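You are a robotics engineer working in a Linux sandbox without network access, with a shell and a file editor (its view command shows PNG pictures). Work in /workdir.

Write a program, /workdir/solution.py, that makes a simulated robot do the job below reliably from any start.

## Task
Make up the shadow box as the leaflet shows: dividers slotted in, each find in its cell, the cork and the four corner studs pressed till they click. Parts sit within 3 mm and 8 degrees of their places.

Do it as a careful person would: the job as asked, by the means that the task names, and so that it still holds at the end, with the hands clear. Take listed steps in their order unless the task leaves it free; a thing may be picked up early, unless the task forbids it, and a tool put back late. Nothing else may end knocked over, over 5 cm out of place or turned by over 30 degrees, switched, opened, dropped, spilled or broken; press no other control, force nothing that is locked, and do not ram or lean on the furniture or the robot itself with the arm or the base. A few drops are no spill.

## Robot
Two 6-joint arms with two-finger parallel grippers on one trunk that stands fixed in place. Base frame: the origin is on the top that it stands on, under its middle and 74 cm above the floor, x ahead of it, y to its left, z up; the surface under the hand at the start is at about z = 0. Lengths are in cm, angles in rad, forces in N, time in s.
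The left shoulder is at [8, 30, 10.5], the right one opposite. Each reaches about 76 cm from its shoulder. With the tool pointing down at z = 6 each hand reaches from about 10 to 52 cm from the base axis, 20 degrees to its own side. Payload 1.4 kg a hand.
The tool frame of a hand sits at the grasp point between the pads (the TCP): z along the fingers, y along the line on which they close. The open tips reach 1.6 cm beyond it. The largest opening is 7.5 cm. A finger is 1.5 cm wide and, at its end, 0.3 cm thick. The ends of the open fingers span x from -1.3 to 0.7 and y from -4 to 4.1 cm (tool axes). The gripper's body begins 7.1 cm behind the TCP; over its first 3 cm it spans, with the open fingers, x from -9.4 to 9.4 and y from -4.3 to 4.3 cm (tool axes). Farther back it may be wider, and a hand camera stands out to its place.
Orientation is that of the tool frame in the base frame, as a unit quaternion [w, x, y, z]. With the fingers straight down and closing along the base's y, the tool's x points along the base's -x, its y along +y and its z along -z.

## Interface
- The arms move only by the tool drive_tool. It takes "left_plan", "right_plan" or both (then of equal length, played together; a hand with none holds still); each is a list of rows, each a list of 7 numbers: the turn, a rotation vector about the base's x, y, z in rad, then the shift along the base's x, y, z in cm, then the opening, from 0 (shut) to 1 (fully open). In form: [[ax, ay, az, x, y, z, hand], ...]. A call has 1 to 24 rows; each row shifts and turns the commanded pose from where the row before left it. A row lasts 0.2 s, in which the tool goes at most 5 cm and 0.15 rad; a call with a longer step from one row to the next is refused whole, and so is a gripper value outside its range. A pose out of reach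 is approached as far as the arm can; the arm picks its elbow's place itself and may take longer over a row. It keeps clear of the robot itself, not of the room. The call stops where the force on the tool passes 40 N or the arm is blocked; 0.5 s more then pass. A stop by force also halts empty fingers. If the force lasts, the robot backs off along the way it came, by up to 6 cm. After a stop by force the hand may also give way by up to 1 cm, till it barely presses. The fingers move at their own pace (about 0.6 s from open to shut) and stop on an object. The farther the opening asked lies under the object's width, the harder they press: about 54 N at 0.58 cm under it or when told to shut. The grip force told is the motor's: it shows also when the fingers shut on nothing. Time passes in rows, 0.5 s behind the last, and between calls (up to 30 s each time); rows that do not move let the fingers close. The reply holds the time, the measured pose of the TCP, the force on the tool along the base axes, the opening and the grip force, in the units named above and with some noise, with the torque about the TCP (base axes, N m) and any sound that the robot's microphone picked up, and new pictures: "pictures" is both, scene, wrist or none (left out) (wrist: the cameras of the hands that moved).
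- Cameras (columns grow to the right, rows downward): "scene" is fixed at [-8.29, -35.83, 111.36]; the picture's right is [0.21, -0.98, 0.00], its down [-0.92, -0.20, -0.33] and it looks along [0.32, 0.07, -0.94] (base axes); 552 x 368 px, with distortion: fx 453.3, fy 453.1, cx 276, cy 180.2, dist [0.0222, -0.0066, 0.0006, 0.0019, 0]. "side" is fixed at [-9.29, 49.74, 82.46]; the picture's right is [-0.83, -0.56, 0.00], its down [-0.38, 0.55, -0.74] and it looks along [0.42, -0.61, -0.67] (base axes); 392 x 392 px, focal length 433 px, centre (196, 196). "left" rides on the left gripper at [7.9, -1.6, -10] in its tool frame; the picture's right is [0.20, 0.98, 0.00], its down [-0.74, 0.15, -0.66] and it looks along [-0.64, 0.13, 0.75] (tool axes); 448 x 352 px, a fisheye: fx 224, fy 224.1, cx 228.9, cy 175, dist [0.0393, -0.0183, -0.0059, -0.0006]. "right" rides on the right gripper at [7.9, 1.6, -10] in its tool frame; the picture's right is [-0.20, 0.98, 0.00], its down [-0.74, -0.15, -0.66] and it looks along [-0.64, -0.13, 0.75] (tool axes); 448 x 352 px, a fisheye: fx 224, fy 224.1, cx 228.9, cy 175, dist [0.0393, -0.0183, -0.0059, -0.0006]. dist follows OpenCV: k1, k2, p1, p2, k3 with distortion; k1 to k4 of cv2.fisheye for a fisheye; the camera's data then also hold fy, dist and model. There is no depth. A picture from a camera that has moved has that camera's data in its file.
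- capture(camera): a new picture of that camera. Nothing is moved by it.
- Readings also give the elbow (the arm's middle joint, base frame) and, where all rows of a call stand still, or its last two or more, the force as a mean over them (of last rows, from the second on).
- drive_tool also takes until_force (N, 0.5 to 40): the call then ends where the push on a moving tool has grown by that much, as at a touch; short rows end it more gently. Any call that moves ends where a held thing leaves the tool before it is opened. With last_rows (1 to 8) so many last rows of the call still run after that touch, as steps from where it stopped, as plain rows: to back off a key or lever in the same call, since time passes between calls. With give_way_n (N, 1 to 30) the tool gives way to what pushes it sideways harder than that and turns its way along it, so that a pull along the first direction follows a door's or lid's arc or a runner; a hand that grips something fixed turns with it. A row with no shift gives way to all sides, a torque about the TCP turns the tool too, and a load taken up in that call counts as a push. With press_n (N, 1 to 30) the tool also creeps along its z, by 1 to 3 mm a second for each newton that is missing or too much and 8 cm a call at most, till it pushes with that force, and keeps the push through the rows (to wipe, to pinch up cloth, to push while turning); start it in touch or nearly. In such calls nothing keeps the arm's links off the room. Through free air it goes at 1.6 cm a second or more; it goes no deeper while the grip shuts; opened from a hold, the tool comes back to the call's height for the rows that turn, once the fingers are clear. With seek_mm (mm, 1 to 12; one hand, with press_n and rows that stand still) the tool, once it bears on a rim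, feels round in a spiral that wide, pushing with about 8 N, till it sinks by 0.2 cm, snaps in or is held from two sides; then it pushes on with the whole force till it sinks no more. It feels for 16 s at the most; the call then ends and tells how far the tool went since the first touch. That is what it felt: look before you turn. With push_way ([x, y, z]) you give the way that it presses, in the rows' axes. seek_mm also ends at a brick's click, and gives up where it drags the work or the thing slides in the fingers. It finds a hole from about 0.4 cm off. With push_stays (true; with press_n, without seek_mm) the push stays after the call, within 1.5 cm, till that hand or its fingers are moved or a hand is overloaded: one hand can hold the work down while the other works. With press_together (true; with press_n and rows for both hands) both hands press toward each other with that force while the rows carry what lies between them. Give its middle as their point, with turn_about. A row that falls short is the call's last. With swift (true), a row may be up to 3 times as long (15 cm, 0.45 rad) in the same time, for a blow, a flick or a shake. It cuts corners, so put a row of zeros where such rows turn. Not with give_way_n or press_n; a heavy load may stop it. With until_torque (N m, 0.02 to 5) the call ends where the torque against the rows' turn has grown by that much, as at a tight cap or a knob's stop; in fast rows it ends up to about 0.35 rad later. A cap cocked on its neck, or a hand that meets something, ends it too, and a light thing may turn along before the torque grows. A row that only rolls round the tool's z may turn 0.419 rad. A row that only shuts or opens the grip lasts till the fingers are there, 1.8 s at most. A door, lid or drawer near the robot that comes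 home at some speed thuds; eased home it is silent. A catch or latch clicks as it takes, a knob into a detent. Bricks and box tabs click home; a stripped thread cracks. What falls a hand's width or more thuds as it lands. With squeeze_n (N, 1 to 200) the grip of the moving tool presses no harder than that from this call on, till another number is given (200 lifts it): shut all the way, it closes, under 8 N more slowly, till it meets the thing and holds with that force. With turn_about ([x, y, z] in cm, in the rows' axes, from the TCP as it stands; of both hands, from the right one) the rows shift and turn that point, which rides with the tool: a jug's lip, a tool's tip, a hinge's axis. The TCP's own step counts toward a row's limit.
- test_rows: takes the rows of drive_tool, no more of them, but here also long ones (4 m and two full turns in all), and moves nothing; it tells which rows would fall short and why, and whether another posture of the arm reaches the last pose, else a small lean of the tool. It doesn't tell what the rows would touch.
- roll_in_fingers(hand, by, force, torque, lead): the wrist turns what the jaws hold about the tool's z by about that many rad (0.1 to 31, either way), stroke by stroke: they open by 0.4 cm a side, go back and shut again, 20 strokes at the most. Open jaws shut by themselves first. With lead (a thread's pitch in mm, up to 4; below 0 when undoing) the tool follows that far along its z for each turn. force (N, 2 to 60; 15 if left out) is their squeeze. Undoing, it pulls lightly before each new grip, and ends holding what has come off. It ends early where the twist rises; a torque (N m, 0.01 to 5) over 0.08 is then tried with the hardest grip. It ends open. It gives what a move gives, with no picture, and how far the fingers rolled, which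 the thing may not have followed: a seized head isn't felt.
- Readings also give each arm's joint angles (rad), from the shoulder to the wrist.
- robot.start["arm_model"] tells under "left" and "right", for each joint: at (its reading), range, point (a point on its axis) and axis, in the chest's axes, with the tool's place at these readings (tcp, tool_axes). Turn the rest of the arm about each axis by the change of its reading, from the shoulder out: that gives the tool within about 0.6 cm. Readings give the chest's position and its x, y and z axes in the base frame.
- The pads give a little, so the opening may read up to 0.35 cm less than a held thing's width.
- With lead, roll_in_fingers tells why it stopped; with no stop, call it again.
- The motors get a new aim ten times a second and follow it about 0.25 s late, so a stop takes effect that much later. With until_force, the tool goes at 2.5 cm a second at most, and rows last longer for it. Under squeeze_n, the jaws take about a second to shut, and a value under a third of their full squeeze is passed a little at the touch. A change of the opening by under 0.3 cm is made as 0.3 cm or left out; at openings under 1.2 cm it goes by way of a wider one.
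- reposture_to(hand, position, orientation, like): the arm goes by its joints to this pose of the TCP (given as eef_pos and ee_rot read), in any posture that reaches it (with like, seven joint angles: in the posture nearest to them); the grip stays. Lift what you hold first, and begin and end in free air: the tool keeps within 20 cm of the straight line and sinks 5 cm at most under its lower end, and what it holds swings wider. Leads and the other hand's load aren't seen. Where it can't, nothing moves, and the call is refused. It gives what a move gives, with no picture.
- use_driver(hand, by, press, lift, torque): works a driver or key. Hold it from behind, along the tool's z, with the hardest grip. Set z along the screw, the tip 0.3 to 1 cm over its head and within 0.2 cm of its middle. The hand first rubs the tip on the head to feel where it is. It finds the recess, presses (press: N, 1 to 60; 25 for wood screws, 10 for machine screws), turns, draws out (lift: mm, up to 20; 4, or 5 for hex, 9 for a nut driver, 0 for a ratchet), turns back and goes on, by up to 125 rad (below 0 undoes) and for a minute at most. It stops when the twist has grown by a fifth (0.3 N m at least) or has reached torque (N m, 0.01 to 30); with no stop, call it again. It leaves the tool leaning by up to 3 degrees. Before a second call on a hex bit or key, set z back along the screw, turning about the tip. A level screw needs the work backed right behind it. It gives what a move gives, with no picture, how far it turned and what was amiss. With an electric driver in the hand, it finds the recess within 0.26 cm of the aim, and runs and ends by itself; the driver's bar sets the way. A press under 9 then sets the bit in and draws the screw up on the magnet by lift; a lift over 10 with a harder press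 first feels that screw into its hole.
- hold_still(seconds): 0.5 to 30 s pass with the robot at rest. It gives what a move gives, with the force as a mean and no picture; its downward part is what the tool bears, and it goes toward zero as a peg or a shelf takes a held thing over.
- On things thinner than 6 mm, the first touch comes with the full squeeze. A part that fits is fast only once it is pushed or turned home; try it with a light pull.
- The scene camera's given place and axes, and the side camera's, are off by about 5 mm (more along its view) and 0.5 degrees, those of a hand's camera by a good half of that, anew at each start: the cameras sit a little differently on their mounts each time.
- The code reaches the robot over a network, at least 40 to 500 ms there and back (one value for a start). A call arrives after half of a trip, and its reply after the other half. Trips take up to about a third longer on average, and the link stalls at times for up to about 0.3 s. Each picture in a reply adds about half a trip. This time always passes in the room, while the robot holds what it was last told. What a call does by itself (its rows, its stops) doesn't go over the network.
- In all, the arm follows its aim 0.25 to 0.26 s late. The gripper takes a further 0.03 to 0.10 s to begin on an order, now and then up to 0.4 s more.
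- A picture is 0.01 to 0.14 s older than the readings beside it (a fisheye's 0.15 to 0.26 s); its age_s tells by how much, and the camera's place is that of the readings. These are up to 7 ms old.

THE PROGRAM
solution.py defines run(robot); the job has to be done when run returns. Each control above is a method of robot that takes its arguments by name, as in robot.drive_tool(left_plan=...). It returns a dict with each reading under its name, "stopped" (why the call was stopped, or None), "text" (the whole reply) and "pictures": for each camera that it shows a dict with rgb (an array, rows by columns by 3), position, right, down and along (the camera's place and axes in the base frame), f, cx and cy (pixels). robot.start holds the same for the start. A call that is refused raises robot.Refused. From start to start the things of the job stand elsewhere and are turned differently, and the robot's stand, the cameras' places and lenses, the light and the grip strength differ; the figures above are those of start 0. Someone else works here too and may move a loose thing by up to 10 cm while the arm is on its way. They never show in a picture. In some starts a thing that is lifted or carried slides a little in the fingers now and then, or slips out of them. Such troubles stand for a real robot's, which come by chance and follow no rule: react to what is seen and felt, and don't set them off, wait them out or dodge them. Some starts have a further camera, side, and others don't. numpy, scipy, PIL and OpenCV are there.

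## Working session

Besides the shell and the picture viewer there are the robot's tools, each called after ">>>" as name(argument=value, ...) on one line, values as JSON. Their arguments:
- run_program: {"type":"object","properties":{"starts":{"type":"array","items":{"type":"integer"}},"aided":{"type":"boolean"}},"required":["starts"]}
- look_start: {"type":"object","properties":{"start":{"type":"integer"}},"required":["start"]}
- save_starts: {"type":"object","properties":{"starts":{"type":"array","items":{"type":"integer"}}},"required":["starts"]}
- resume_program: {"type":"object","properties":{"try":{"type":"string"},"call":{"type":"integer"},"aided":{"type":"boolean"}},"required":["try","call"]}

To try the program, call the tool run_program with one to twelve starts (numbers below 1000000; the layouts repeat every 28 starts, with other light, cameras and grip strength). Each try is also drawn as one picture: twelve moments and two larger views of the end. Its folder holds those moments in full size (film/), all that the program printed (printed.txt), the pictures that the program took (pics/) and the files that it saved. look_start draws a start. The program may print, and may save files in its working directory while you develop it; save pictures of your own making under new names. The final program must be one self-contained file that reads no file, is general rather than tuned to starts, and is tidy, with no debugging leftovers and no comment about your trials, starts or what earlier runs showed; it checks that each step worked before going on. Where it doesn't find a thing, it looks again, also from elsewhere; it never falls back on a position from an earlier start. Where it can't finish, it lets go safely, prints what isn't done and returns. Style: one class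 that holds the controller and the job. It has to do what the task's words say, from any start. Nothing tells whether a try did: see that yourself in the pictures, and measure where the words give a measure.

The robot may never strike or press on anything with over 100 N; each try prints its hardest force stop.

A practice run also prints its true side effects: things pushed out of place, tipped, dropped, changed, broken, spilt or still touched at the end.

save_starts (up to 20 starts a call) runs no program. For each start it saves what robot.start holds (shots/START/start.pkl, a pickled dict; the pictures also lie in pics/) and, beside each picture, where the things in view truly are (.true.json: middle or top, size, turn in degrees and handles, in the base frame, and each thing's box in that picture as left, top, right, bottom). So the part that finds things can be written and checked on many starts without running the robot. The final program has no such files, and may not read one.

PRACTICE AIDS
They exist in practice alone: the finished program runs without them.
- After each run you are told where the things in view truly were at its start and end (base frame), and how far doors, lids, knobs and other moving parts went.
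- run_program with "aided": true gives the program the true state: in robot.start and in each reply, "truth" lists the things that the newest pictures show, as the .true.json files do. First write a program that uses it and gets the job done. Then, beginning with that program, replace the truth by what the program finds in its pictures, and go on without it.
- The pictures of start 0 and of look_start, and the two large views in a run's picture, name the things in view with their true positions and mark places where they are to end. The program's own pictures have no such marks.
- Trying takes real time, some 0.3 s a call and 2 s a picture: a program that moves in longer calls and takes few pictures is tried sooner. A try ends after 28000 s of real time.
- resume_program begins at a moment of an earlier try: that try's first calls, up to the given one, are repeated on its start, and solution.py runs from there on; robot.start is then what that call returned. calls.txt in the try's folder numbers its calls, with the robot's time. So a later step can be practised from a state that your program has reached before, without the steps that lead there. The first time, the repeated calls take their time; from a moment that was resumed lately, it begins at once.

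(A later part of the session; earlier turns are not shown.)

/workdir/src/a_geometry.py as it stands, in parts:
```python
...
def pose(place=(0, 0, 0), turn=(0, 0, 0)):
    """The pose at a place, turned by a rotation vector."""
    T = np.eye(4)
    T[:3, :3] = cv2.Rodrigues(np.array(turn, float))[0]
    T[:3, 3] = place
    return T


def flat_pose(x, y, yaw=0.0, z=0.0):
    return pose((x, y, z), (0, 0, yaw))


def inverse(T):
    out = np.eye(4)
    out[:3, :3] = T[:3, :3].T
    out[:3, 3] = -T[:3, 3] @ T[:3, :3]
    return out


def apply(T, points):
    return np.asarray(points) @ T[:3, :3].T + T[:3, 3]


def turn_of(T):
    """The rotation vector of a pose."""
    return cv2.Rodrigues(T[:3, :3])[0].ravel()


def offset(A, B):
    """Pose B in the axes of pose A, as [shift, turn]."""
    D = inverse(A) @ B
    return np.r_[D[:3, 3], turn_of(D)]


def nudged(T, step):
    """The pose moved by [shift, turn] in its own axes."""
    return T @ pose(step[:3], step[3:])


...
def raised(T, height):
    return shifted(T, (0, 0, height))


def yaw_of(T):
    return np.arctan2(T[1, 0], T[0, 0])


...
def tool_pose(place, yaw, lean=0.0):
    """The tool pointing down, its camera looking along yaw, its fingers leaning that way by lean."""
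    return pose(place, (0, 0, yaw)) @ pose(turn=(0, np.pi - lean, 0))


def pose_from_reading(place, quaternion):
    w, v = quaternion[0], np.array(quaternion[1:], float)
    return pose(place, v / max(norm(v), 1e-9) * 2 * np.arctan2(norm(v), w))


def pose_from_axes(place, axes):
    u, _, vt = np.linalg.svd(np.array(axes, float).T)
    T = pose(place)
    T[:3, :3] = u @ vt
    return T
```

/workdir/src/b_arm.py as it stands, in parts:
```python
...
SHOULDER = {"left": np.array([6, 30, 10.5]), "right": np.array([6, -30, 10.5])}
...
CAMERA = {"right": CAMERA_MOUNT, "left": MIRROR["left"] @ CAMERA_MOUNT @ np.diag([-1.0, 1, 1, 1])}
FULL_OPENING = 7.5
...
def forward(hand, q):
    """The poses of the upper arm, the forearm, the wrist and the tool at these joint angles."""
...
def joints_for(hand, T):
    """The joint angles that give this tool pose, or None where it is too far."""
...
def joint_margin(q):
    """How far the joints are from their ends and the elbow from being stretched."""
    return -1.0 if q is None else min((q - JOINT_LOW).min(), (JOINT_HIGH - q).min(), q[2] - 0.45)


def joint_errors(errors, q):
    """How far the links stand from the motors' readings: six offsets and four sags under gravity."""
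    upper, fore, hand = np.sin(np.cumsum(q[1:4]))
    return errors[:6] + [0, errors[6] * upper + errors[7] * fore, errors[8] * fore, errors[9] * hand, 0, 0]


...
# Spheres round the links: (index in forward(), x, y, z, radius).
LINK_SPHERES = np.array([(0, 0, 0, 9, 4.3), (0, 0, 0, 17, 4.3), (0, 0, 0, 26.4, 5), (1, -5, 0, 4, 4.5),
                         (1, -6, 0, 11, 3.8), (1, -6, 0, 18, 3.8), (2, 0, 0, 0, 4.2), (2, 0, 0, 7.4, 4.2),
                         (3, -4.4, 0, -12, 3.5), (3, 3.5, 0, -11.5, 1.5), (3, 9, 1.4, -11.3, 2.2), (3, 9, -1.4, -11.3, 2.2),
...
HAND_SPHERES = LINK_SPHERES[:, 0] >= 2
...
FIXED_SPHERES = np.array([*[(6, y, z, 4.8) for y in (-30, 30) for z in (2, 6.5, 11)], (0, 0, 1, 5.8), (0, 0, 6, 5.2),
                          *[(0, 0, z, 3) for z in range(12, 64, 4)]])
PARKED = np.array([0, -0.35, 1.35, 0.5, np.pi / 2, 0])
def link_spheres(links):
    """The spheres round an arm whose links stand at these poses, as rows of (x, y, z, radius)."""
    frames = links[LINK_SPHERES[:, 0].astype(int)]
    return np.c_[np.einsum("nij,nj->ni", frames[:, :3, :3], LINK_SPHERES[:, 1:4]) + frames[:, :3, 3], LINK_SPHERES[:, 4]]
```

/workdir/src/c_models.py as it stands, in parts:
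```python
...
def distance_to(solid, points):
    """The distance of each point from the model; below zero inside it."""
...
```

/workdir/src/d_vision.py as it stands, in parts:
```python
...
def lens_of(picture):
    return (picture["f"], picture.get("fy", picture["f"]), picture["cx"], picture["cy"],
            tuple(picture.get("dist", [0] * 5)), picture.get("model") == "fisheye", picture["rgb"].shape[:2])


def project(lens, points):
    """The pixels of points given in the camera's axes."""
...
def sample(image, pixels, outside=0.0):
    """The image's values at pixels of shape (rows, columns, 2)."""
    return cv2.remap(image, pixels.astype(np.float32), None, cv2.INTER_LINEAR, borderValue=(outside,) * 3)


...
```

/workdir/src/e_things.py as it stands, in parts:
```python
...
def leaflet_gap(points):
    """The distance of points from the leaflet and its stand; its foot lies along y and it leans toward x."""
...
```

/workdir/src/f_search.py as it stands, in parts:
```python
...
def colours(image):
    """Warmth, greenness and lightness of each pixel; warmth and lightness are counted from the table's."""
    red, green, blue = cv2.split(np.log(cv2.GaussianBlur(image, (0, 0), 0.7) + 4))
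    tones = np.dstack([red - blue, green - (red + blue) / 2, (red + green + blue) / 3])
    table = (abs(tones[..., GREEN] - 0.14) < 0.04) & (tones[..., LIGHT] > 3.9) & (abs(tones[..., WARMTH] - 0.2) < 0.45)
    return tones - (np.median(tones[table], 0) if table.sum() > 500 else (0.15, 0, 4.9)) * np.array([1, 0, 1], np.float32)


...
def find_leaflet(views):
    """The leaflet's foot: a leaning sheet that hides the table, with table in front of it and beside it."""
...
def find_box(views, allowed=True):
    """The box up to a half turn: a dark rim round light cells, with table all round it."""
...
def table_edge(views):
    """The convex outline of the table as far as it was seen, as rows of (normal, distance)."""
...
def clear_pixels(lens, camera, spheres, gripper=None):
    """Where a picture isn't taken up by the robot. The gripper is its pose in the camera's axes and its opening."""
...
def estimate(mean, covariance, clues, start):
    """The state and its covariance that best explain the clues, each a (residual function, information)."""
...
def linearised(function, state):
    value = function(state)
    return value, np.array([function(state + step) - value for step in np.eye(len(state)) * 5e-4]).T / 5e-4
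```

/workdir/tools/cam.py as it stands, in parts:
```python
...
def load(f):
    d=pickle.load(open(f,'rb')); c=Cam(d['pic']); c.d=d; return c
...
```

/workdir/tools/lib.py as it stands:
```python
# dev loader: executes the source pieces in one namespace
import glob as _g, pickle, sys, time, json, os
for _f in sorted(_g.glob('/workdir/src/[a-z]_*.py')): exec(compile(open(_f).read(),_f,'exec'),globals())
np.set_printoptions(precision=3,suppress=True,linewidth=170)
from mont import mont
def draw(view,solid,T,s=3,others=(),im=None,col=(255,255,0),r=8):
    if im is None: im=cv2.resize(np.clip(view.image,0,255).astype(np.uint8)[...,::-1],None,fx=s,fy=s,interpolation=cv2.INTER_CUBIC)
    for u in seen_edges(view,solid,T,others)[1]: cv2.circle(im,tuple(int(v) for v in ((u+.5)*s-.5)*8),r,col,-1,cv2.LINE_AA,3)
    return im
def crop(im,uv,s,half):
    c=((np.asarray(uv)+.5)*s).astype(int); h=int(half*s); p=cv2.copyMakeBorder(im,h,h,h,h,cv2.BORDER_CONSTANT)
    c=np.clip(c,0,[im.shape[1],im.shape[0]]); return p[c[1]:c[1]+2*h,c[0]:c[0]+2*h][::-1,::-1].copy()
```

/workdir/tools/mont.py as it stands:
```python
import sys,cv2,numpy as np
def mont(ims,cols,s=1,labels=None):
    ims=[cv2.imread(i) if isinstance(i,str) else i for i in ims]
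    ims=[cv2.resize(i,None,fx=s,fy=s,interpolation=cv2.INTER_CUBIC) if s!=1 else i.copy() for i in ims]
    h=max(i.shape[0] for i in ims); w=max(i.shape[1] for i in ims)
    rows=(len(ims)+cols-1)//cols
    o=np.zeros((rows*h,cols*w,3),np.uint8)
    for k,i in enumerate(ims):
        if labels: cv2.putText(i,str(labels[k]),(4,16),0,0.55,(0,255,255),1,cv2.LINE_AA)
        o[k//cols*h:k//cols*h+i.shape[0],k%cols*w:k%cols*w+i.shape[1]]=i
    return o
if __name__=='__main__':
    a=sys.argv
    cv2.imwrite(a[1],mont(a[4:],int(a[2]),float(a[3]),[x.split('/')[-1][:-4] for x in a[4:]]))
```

View /workdir/v/a.png

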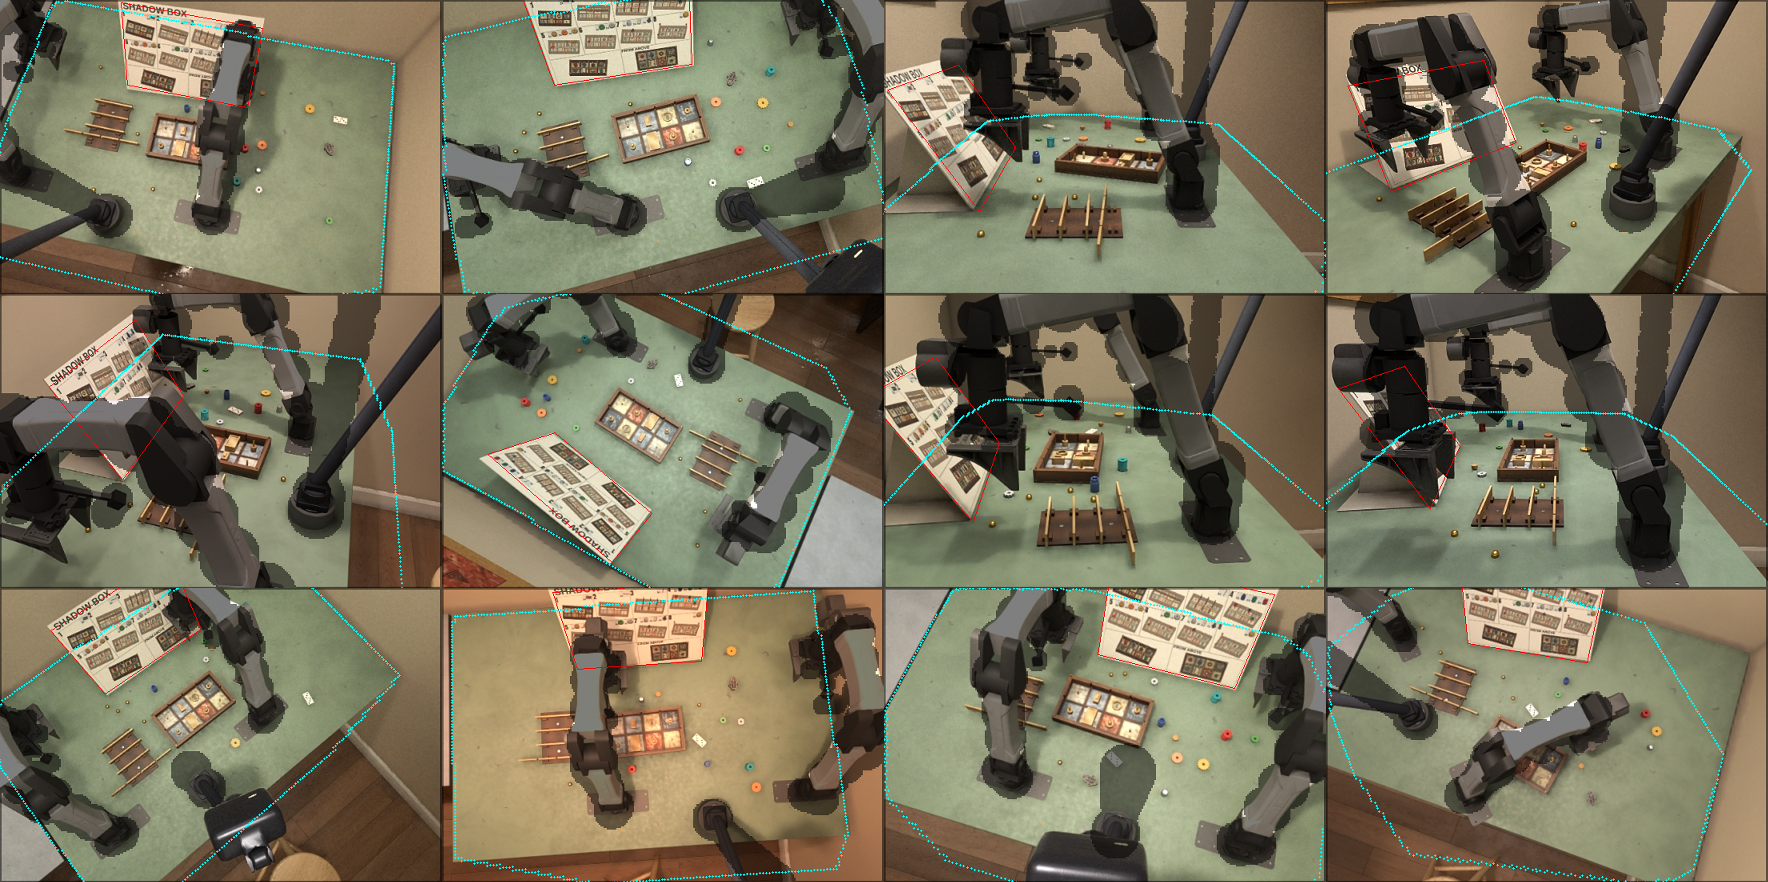

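```bash
cd /workdir/src && python - <<'E'
s=open('b_arm.py').read()
s=s.replace("*[(0, 0, z, 3) for z in range(12, 64, 4)]])","*[(-0.37 * (z - 8), 0, z, 2.8) for z in range(12, 64, 4)]])")
s=s.replace("""(0, 0, 0, 26.4, 5), (1, -5, 0, 4, 4.5),
                         (1, -6, 0, 11, 3.8), (1, -6, 0, 18, 3.8), (2, 0, 0, 0, 4.2), (2, 0, 0, 7.4, 4.2),""","""(0, 0, 0, 26.4, 5), (1, -6, 0, 3, 4.8),
                         (1, -6, 0, 11, 3.8), (1, -6, 0, 18, 3.8), (2, 0, 0, 0, 4.2), (2, 0, 0, 7.4, 4), (2, -5, 0, 7.4, 3.3),""")
open('b_arm.py','w').write(s)
E
cat > m_job.py <<'E'
# ------------------------------------------------------------------------------------ the controller

# The calibration state: per arm ten joint errors and the camera's [shift, turn] on its mount; then the box.
ERRORS = {"left": slice(0, 10), "right": slice(16, 26)}
MOUNT = {"left": slice(10, 16), "right": slice(26, 32)}
BOX_STATE = slice(32, 36)  # x, y, yaw, z
STATE_SPREAD = np.array(([0.03] * 6 + [0.015] * 4 + [0.2, 0.2, 0.45] + [0.005] * 3) * 2 + [1.5, 1.5, 0.06, 0.05])
ARM_NOISE = np.array([0.05] * 3 + [0.003] * 3)  # what the arm's model leaves unexplained, at the tool
CLEAR_HEIGHT = 5.2  # above everything that lies on the table


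class ShadowBoxJob:
    """Controls the two arms and does the job."""

    def __init__(self, robot):
        self.robot, self.reply = robot, robot.start
        self.aim = {hand: self.reading(hand) for hand in HANDS}
        self.grip = {hand: min(FULL_OPENING, self.reply[hand + "_opening"]) for hand in HANDS}
        self.state, self.covariance = np.zeros(len(STATE_SPREAD)), np.diag(STATE_SPREAD ** 2)
        self.views, self.parts = [], []
        self.leaflet = self.table = self.rack = None

    # ---- where things are

    def reading(self, hand):
        return pose_from_reading(self.reply[hand + "_eef_pos"], self.reply[hand + "_ee_rot"])

    def angles(self, hand):
        """The joint angles by the motors, worked out from the finer reading of the tool's pose."""
        q = joints_for(hand, self.reading(hand))
        return np.delete(self.reply[hand + "_joint angles"], 2) if q is None else q

    def links(self, hand, q=None, state=None):
        q, state = self.angles(hand) if q is None else q, self.state if state is None else state
        return forward(hand, q + joint_errors(state[ERRORS[hand]], q))

    def tool(self, hand, q=None, state=None):
        """The true pose of the tool."""
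        return self.links(hand, q, state)[3]

    def mount(self, hand, state=None):
        """The camera's pose in the tool's axes."""
        return nudged(CAMERA[hand], (self.state if state is None else state)[MOUNT[hand]])

    def camera(self, hand, q=None, state=None):
        return self.tool(hand, q, state) @ self.mount(hand, state)

    def box(self, state=None):
        return flat_pose(*(self.state if state is None else state)[BOX_STATE])

    def angles_for(self, hand, T):
        """The motor angles that truly bring the tool to this pose, or None."""
        q = joints_for(hand, T)
        if q is None:
            return None
        errors = self.state[ERRORS[hand]]
        return q - joint_errors(errors, q - joint_errors(errors, q))

    def obstacles(self):
        """The models and poses of what lies on the table."""
        found = [(BOX, self.box())] + [(part.solid, part.pose) for part in self.parts if part.pose is not None]
        return found + [(RACK, self.rack)] * (self.rack is not None)

    def clearance(self, hand, q):
        """The arm's least distance from the leaflet, the table's edge, the rest of the robot and things below."""
        links = self.links(hand, q)
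        fingers = apply(links[3], [(x, y, z) for y in (-2.5, 2.5) for x, z in ((0, -0.5), (-3.5, -4.5))])
        spheres = np.vstack([link_spheres(links), np.c_[fingers, [2.3, 3.2] * 2]])
        centres, radii = spheres[:, :3], spheres[:, 3]
        at_hand = np.r_[HAND_SPHERES, [True] * 4]
        other = link_spheres(self.links(HANDS[hand == "left"]))
        gaps = [leaflet_gap(apply(inverse(self.leaflet), centres)) - radii - 1,
                (self.table[:, 2] - centres[:, :2] @ self.table[:, :2].T).min(1) - radii,
                norm(centres[:, None] - other[:, :3], axis=2) - radii[:, None] - other[:, 3] - 1,
                norm(centres[at_hand, None] - FIXED_SPHERES[:, :3], axis=2) - radii[at_hand, None] - FIXED_SPHERES[:, 3]]
        low = np.flatnonzero(centres[:-4, 2] - radii[:-4] < CLEAR_HEIGHT)
        if len(low):
            gaps += [centres[low, 2] - radii[low]]
            gaps += [distance_to(solid, apply(inverse(where), centres[low])) - radii[low] for solid, where in self.obstacles()]
        return min(gap.min() for gap in gaps)

    # ---- moving

    def drive(self, hand, poses=(), grip=None, still=0, picture=False, **options):
        """Command the tool through these poses of its readings. Tells whether all rows ran."""
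        self.grip[hand] = self.grip[hand] if grip is None else float(np.clip(grip, 0, FULL_OPENING))
        rows, last, opening = [], self.aim[hand], self.grip[hand] / FULL_OPENING
        for T in poses:
            turn, shift = turn_of(T @ inverse(last)), T[:3, 3] - last[:3, 3]
            count = int(max(norm(turn) / 0.148, norm(shift) / 4.9)) + 1
            rows += [[*(turn / count).tolist(), *(shift / count).tolist(), opening]] * count
            last = T
        rows += [[0.0] * 6 + [opening]] * max(still, not rows)
        while rows:
            batch, rows = rows[:24], rows[24:]
            shown = {"pictures": "wrist"} if picture and not rows else {}
            self.reply = self.robot.drive_tool(**{hand + "_plan": batch}, **shown, **options)
            if self.reply["stopped"] or "out of reach" in self.reply["text"]:
                self.aim[hand] = self.reading(hand)
                return False
        self.aim[hand] = last
        return True

    def leg(self, hand, start, goal):
        """Joint angles, one set a row, that lead from start to goal with the tool's height changing evenly."""
        ends = [forward(hand, q)[3] for q in (start, goal)]
        probes = [forward(hand, start + (goal - start) * share)[3] for share in np.linspace(0, 1, 7)]
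        steps = np.array([offset(a, b) for a, b in zip(probes, probes[1:])])
        count = int(6 * max(norm(steps[:, :3], axis=1).max() / 4, norm(steps[:, 3:], axis=1).max() / 0.14)) + 1
        shares = np.clip((np.arange(count + 1) + 0.5) / count, 0, 1)
        path = []
        for share in shares[:-1]:
            q = start + (goal - start) * share
            T = forward(hand, q)[3]
            dip = ends[0][2, 3] + (ends[1][2, 3] - ends[0][2, 3]) * share - T[2, 3]
            lifted = joints_for(hand, raised(T, dip)) if dip > 0 and T[2, 3] < 16 else q
            path.append(lifted if joint_margin(lifted) > 0.01 else q)
        return path + [goal]

    def route(self, hand, start, goal):
        """A clear path between two sets of joint angles, drawn in toward the shoulder where need be, or None."""
        def drawn_in(q, roll):
            return np.array([q[0], -0.12, 1.85, 1.41, np.pi / 2, roll])

        needed = min(0.0, self.clearance(hand, start), self.clearance(hand, goal)) - 0.3
        middle = (start + goal) / 2
        for stops in ([], [drawn_in(middle, middle[5])], [drawn_in(start, start[5])], [drawn_in(goal, goal[5])],
                      [drawn_in(start, start[5]), drawn_in(goal, goal[5])],
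                      [np.r_[start[0], 0.1, 1.6, 1.2, np.pi / 2, start[5]], np.r_[goal[0], 0.1, 1.6, 1.2, np.pi / 2, goal[5]]]):
            corners = [start, *stops, goal]
            path = [q for a, b in zip(corners, corners[1:]) for q in self.leg(hand, a, b)]
            if all(self.clearance(hand, q) > needed for q in path):
                return path
        return None

    def travel(self, hand, goal, **options):
        """Take the arm through free air to these joint angles. Tells whether it got there."""
        path = self.route(hand, self.angles(hand), goal)
        return path is not None and self.drive(hand, [forward(hand, q)[3] for q in path], **options)

    def park(self, hand):
        """Fold the arm up out of the other's way."""
        if self.reading(hand)[2, 3] > 40:
            return True
        return any(self.clearance(hand, q) > 0 and self.travel(hand, q)
                   for q in (PARKED + [azimuth, 0, 0, 0, 0, 0] for azimuth in (-0.3, 0, 0.4, -0.8)))

    def take_turn(self, hand):
        self.park(HANDS[hand == "left"])

    # ---- looking

    def view_of(self, name, picture):
        """A picture with what is needed to measure in it."""
        hand = name if name in HANDS else None
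        view = Record(hand=hand, image=picture["rgb"].astype(np.float32), lens=lens_of(picture), gripper=None)
        view.tones = colours(view.image)
        if hand:
            view.q = self.angles(hand)
            view.camera = self.camera(hand)
            view.gripper = inverse(self.mount(hand)), self.reply[hand + "_opening"]
        else:
            view.camera = pose_from_axes(picture["position"], [picture[axis] for axis in ("right", "down", "along")])
        arms = [link_spheres(self.links(side))[~HAND_SPHERES | (side != hand)] for side in HANDS]
        view.clear = clear_pixels(view.lens, view.camera, np.vstack([FIXED_SPHERES, *arms]), view.gripper)
        return view

    def look(self, name):
        """A new picture, or the one that came with the last move."""
        pictures = self.reply.get("pictures") or {}
        picture = pictures.pop(name, None) or self.robot.capture(camera=name)["pictures"][name]
        return self.view_of(name, picture)

    def look_from(self, hand, q, grip=None):
        return self.look(hand) if self.travel(hand, q, grip=grip, still=2, picture=True) else None

    def viewpoints(self, hand, heights):
        """Joint angles all round the arm from which its camera looks down on the table."""
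        found = []
        side = -1 if hand == "left" else 1
        for azimuth in np.arange(-90, 106, 15) * DEG * side:
            for radius in (22, 29, 36, 42):
                place = SHOULDER[hand][:2] + radius * np.array([np.cos(azimuth), np.sin(azimuth)])
                for yaw, lean in ((0, 0), (-50, -10), (50, -10), (-95, -20), (95, -20)):
                    options = (self.angles_for(hand, tool_pose((*place, z), azimuth + yaw * DEG, lean * DEG)) for z in heights)
                    q = next((q for q in options if joint_margin(q) > 0.07), None)
                    if q is not None and self.clearance(hand, q) > 2:
                        found.append(q)
        return found

    def shows(self, camera, view, points):
        """How well a camera at this pose, masked like the view, shows each point: 0 (not) to 1 (near, from above)."""
        local = apply(inverse(camera), points)
        distance = norm(local, axis=1)
        visible = sample(view.clear, project(view.lens, local)[None])[0] > 200
        return visible * np.clip((camera[2, 3] / distance - 0.5) * 4, 0, 1) * np.clip((55 - distance) / 15, 0, 1)

    def blank_view(self, hand):
        """The lens of a hand's camera and what the open gripper leaves of its picture."""
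        lens = next(view.lens for view in self.views if view.hand == hand)
        gripper = inverse(self.mount(hand)), FULL_OPENING
        return Record(lens=lens, clear=clear_pixels(lens, np.eye(4), np.empty((0, 4)), gripper))

    def sweep(self):
        """Picture all the table that the arms reach."""
        spots = GRID[::3, ::3].reshape(-1, 2)
        spots = np.c_[spots, np.zeros(len(spots))]
        nearest = np.min([norm(spots[:, :2] - SHOULDER[hand][:2], axis=1) for hand in HANDS], 0)
        behind = apply(inverse(self.leaflet), spots)
        spots = spots[(nearest > 8) & (nearest < 64) & (spots[:, 0] > -4) & (behind[:, 0] < np.where(abs(behind[:, 1]) < 21, 0, 14))
                      & ((self.table[:, 2] - spots[:, :2] @ self.table[:, :2].T).min(1) > 5)]
        options = []
        for hand in HANDS:
            blank = self.blank_view(hand)
            options += [(hand, q, self.shows(self.camera(hand, q), blank, spots)) for q in self.viewpoints(hand, (14.5, 13, 11))]
        wanted, chosen = np.ones(len(spots)), []
        while options and len(chosen) < 14:
            best = max(options, key=lambda option: option[2] @ wanted)
            if best[2] @ wanted < 10:
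                break
            chosen.append(best)
            wanted *= 1 - 0.9 * best[2]
        for hand in HANDS:
            self.tour(hand, [q for side, q, _ in chosen if side == hand])

    def tour(self, hand, stops):
        """Take a picture at each of these joint angles, the nearest first."""
        if stops:
            self.take_turn(hand)
        while stops:
            stops.sort(key=lambda q: norm(q - self.angles(hand)))
            view = self.look_from(hand, stops.pop(0), FULL_OPENING)
            self.views += [view] * (view is not None)

    # ---- calibration

    def learn(self, clues):
        self.state, self.covariance = estimate(self.state, self.covariance, clues, self.state)

    def finger_clue(self, hand):
        """Where the camera sits on its mount, from the open fingers, which stand still in its pictures."""
        views = [view for view in self.views if view.hand == hand and view.gripper[1] > FULL_OPENING - 0.1]
        image = np.median([view.image for view in views], 0)
        steady = Record(image=image, lens=views[0].lens, clear=np.full(image.shape[:2], 255, np.uint8))
        found = fit(steady, OPEN_FINGERS, inverse(CAMERA[hand]), [0.3] * 3 + [0.005] * 3, (8, 6, 4, 3, 2, 1.5))
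        trust = found.information * (found.share > 0.6)
        return lambda state: offset(found.pose, inverse(self.mount(hand, state))), trust

    def fit_box(self, view, others=(), flipped=False, reaches=None):
        """Fit the box in a hand's picture. The result also holds the clue that this gives on the state."""
        def expected(state):
            return inverse(self.camera(view.hand, view.q, state)) @ self.box(state)

        guess = expected(self.state)
        _, J = linearised(lambda state: offset(guess, expected(state)), self.state)
        _, K = linearised(lambda step: offset(guess, inverse(nudged(inverse(self.mount(view.hand)), -step) @ np.eye(4)) @ np.eye(4)), np.zeros(6)) if False else (None, None)
        from_tool = inverse(self.tool(view.hand, view.q)) @ self.box()
        _, K = linearised(lambda step: offset(from_tool, nudged(np.eye(4), step) @ from_tool), np.zeros(6))
        noise = K @ np.diag(ARM_NOISE ** 2) @ K.T
        spread = J @ self.covariance @ J.T + noise
        doubt = np.sqrt(np.trace(spread[:3, :3]) + 100 * np.trace(spread[3:, 3:]))
        reaches = reaches or [reach for reach in (20, 14, 10, 7, 5) if reach < 30 * doubt] + [4, 3, 2, 1.5]
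        found = fit(view, BOX, guess @ flat_pose(0, 0, np.pi * flipped), spread * 4, reaches, others=others)
        trust = np.linalg.inv(np.linalg.inv(found.information + 1e-3 * np.eye(6)) * 4 + noise)
        found.clue = lambda state: offset(found.pose, expected(state)), trust
        found.good = found.share > 0.55 and found.count > 70
        return found

    def box_views(self, hand, count):
        """Joint angles, unlike each other, from which the hand's camera sees much of the box."""
        points = apply(self.box(), [(x, y, 2) for x in np.linspace(-12, 12, 7) for y in (-6, 0, 6)])
        blank = self.blank_view(hand)
        options = [(self.shows(camera, blank, points).mean() * min(1.0, 26 / norm(camera[:3, 3] - points.mean(0))), q)
                   for q in self.viewpoints(hand, (9, 7.5)) for camera in [self.camera(hand, q)]]
        chosen = []
        while options and len(chosen) < count:
            chosen.append(max(options, key=lambda o: o[0] * min([1.5] + [norm(o[1] - q) for q in chosen]) ** 0.5)[1])
        return chosen

    def calibrate(self):
        """Work out each arm's errors and the box's pose from pictures of the box and of the fingers."""
        mean, covariance = self.state.copy(), self.covariance
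        fingers = [self.finger_clue(hand) for hand in HANDS]
        self.state, self.covariance = estimate(mean, covariance, fingers, self.state)
        views = [view for view in self.views if view.hand]
        votes = sum(self.fit_box(view, flipped=True).count - self.fit_box(view).count for view in self.best_of_box(views)[:4])
        if votes > 0:
            mean[BOX_STATE][2] += np.pi
            self.state[BOX_STATE][2] += np.pi
        clues = {}
        for view in self.best_of_box(views) * 2:
            found = None if id(view) in clues else self.fit_box(view)
            if found and found.good:
                clues[id(view)] = view.hand, found.clue
                self.state, self.covariance = estimate(mean, covariance, fingers + [clue for _, clue in clues.values()], self.state)
        for view in views:
            view.camera = self.camera(view.hand, view.q)
        return {hand: sum(side == hand for side, _ in clues.values()) for hand in HANDS}

    def best_of_box(self, views):
        """The views that show a fair part of the box, the best first."""
        points = apply(self.box(), [(x, y, 2) for x in np.linspace(-12, 12, 7) for y in (-6, 0, 6)])
        rated = [(self.shows(view.camera, view, points).mean(), view) for view in views]
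        return [view for share, view in sorted(rated, key=lambda pair: -pair[0]) if share > 0.2]

    def map_room(self):
        self.leaflet, _ = find_leaflet(self.views)
        self.table = table_edge(self.views)

    def survey(self):
        """Find the leaflet, the table and the box, and calibrate both arms."""
        self.views = [self.look(name) for name in list(self.reply["pictures"])]
        self.map_room()
        box, _ = find_box(self.views)
        self.state[BOX_STATE] = *box[:2, 3], yaw_of(box), 0
        self.sweep()
        box, _ = find_box(self.views)
        self.state[BOX_STATE] = *box[:2, 3], yaw_of(box), 0
        for hand in HANDS[::-1]:
            self.tour(hand, self.box_views(hand, 4))
        counts = self.calibrate()
        self.map_room()
        return counts

E
python - <<'E'
s=open('/workdir/src/m_job.py').read()
import re
s=re.sub(r"        _, K = linearised\(lambda step: offset\(guess, inverse\(nudged.*\n","",s)
open('/workdir/src/m_job.py','w').write(s)
E
cat > /workdir/tools/dev.py <<'E'
# dev helpers: recording robot wrapper and replay
from lib import *
class Rec:
    """wraps the robot, logs calls and replies (with pictures) to calls.pkl"""
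    def __init__(s,robot):
        s.r=robot; s.Refused=robot.Refused; s.f=open('calls.pkl','wb'); s.start=robot.start; s.n=0; s.truth={}
        pickle.dump(('start',{},robot.start),s.f); s.f.flush()
    def __getattr__(s,name):
        def call(**k):
            r=getattr(s.r,name)(**k); s.n+=1; pickle.dump((name,k,r),s.f); s.f.flush(); return r
        return call
def calls(path):
    f=open(path,'rb'); out=[]
    while True:
        try: out.append(pickle.load(f))
        except (EOFError,pickle.UnpicklingError): return out
class Fake:
    """kinematic stand-in that returns the start pictures"""
    class Refused(Exception): pass
    def __init__(s,n):
        s.start=pickle.load(open(f'/workdir/shots/{n}/start.pkl','rb')); s.pics=dict(s.start['pictures']); s.d=dict(s.start); s.t=0
        s.T={h:pose_from_reading(s.d[h+'_eef_pos'],s.d[h+'_ee_rot']) for h in HANDS}
    def drive_tool(s,pictures=None,**k):
        from scipy.spatial.transform import Rotation as R
        for h in HANDS:
            for r in k.get(h+'_plan',[]):
                assert norm(r[:3])<=.15 and norm(r[3:6])<=5
                T=s.T[h].copy(); T[:3,:3]=pose(turn=r[:3])[:3,:3]@T[:3,:3]; T[:3,3]+=r[3:6]; s.T[h]=T; s.t+=.2
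                if joint_margin(joints_for(h,T))<0: print('LIMIT',h,joints_for(h,T))
            s.d[h+'_eef_pos']=s.T[h][:3,3].tolist(); s.d[h+'_ee_rot']=np.roll(R.from_matrix(s.T[h][:3,:3]).as_quat(),1).tolist()
        s.t+=.8
        return {**s.d,'time':s.t,'stopped':None,'text':'','pictures':dict(s.pics) if pictures else {}}
    def capture(s,camera): return {'pictures':dict(s.pics)}
E
cd /workdir; cat > /tmp/f.py <<'E'
import sys; sys.path.insert(0,'/workdir/tools')
from dev import *
for s in (0,3,21,27):
    r=Fake(s); j=ShadowBoxJob(r); t0=time.time()
    j.views=[j.look(n) for n in list(j.reply['pictures'])]; j.map_room(); b,_=find_box(j.views); j.state[BOX_STATE]=*b[:2,3],yaw_of(b),0
    print(s,[round(j.clearance(h,j.angles(h)),1) for h in HANDS])
    j.sweep(); n=len(j.views); t1=r.t
    for h in HANDS[::-1]: j.tour(h,j.box_views(h,4))
    print(n,len(j.views),'sim',t1,r.t,'cpu',time.time()-t0)
    for v in j.views[4:]: T=j.tool(v.hand,v.q); print(v.hand[0],T[:3,3].round().astype(int),round(yaw_of(T)/DEG+180)%360,end='; ')
    print()
E
sed -i 's/return found + \[(RACK, self.rack)\] \* (self.rack is not None)/return found + ([] if self.rack is None else [(RACK, self.rack)])/' src/m_job.py; python /tmp/f.py
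```

```text
0 [np.float64(7.1), np.float64(4.3)]
13 21 sim 47.200000000000095 84.40000000000047 cpu 4.589012145996094
l [34 22 14] 250; l [27 24 14] 250; l [ 6  8 15] 5; l [24 -1 15] 35; r [ 34 -38  15] 80; r [ 12 -51  14] 20; r [24  1 15] 155; r [ 31 -55  15] 220; r [ 20 -55  15] 205; r [ 25 -19   9] 340; r [31 -5  9] 355; r [ 34 -22   9] 65; r [ 25 -19   9] 125; l [31  5  9] 5; l [36  0  7] 315; l [21  5  9] 35; l [17 11  9] 205; 
3 [np.float64(8.0), np.float64(9.8)]
14 22 sim 47.2000000000001 80.60000000000043 cpu 4.113040447235107
l [12 51 14] 340; l [31 44 14] 295; l [41 39 15] 280; l [24 -1 15] 205; l [21 55 14] 60; l [31 55 15] 140; l [27  9 15] 50; r [ 28 -30  14] 95; r [ 34 -22  14] 110; r [24  1 15] 325; r [27  6  9] 325; r [27  6  8] 60; r [15  5  9] 125; r [17 11  9] 170; l [27 24  9] 345; l [37 12  9] 20; l [37 12  9] 65; l [41 21  9] 295; 
21 [np.float64(10.7), np.float64(12.8)]
15 23 sim 50.40000000000011 84.80000000000045 cpu 4.441077947616577
l [37 48 14] 295; l [31 55 15] 310; l [12 51 14] 340; l [24 -1 15] 205; l [41 39 15] 110; r [ 27 -36  14] 80; r [ 35 -30  15] 95; r [ 41 -21  15] 110; r [ 37 -12  15] 125; r [24  1 15] 155; r [ 6 -1 14] 355; r [27  6  9] 325; r [27  6  8] 60; r [17 11  9] 170; r [15  5  9] 170; l [25 19  9] 330; l [25 19  9] 280; l [27 24  9] 35; l [37 12  9] 20; 
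27 [np.float64(4.3), np.float64(18.7)]
13 21 sim 40.600000000000016 77.4000000000004 cpu 3.976597785949707
l [25 19 15] 235; l [24 -1 15] 205; r [ 25 -41  14] 65; r [ 41 -39  15] 80; r [ 37 -48  14] 65; r [ 31 -16  14] 295; r [ 42 -30  15] 265; r [ 47 -19  11] 280; r [15  5 15] 340; r [ 37 -12   9] 340; r [ 25 -19   9] 340; r [ 35 -30   9] 265; r [ 27 -24   9] 65; l [15 -5  9] 285; l [15 -5  9] 20; l [15 -5  9] 190; l [ 17 -11   9] 190; 
```

```bash
cd /workdir; ls; ls src tools runs; wc -l src/*.py tools/*.py
```

```text
pics
runs
shots
solution.py
src
start0
tools
v
runs:
003_start11
004_start11
005_start11
006_start11
007_start11
008_start0
008_start11
009_start11
009_start6
009_start7
010_start34
010_start35
010_start6
010_start7

src:
a_geometry.py
b_arm.py
c_models.py
d_vision.py
e_things.py
f_search.py
m_job.py

tools:
__pycache__
armcal.py
base.py
boxcal.py
boxcal2.py
boxcal3.py
bundle.py
cam.py
dev.py
fingercal.py
kin.py
lib.py
mont.py
up.py
  103 src/a_geometry.py
   81 src/b_arm.py
   87 src/c_models.py
  112 src/d_vision.py
   77 src/e_things.py
  133 src/f_search.py
  323 src/m_job.py
   28 tools/armcal.py
   62 tools/base.py
   33 tools/boxcal.py
  115 tools/boxcal2.py
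   19 tools/boxcal3.py
   30 tools/bundle.py
   33 tools/cam.py
   33 tools/dev.py
   33 tools/fingercal.py
   56 tools/kin.py
   12 tools/lib.py
   14 tools/mont.py
    8 tools/up.py
 1392 total
```

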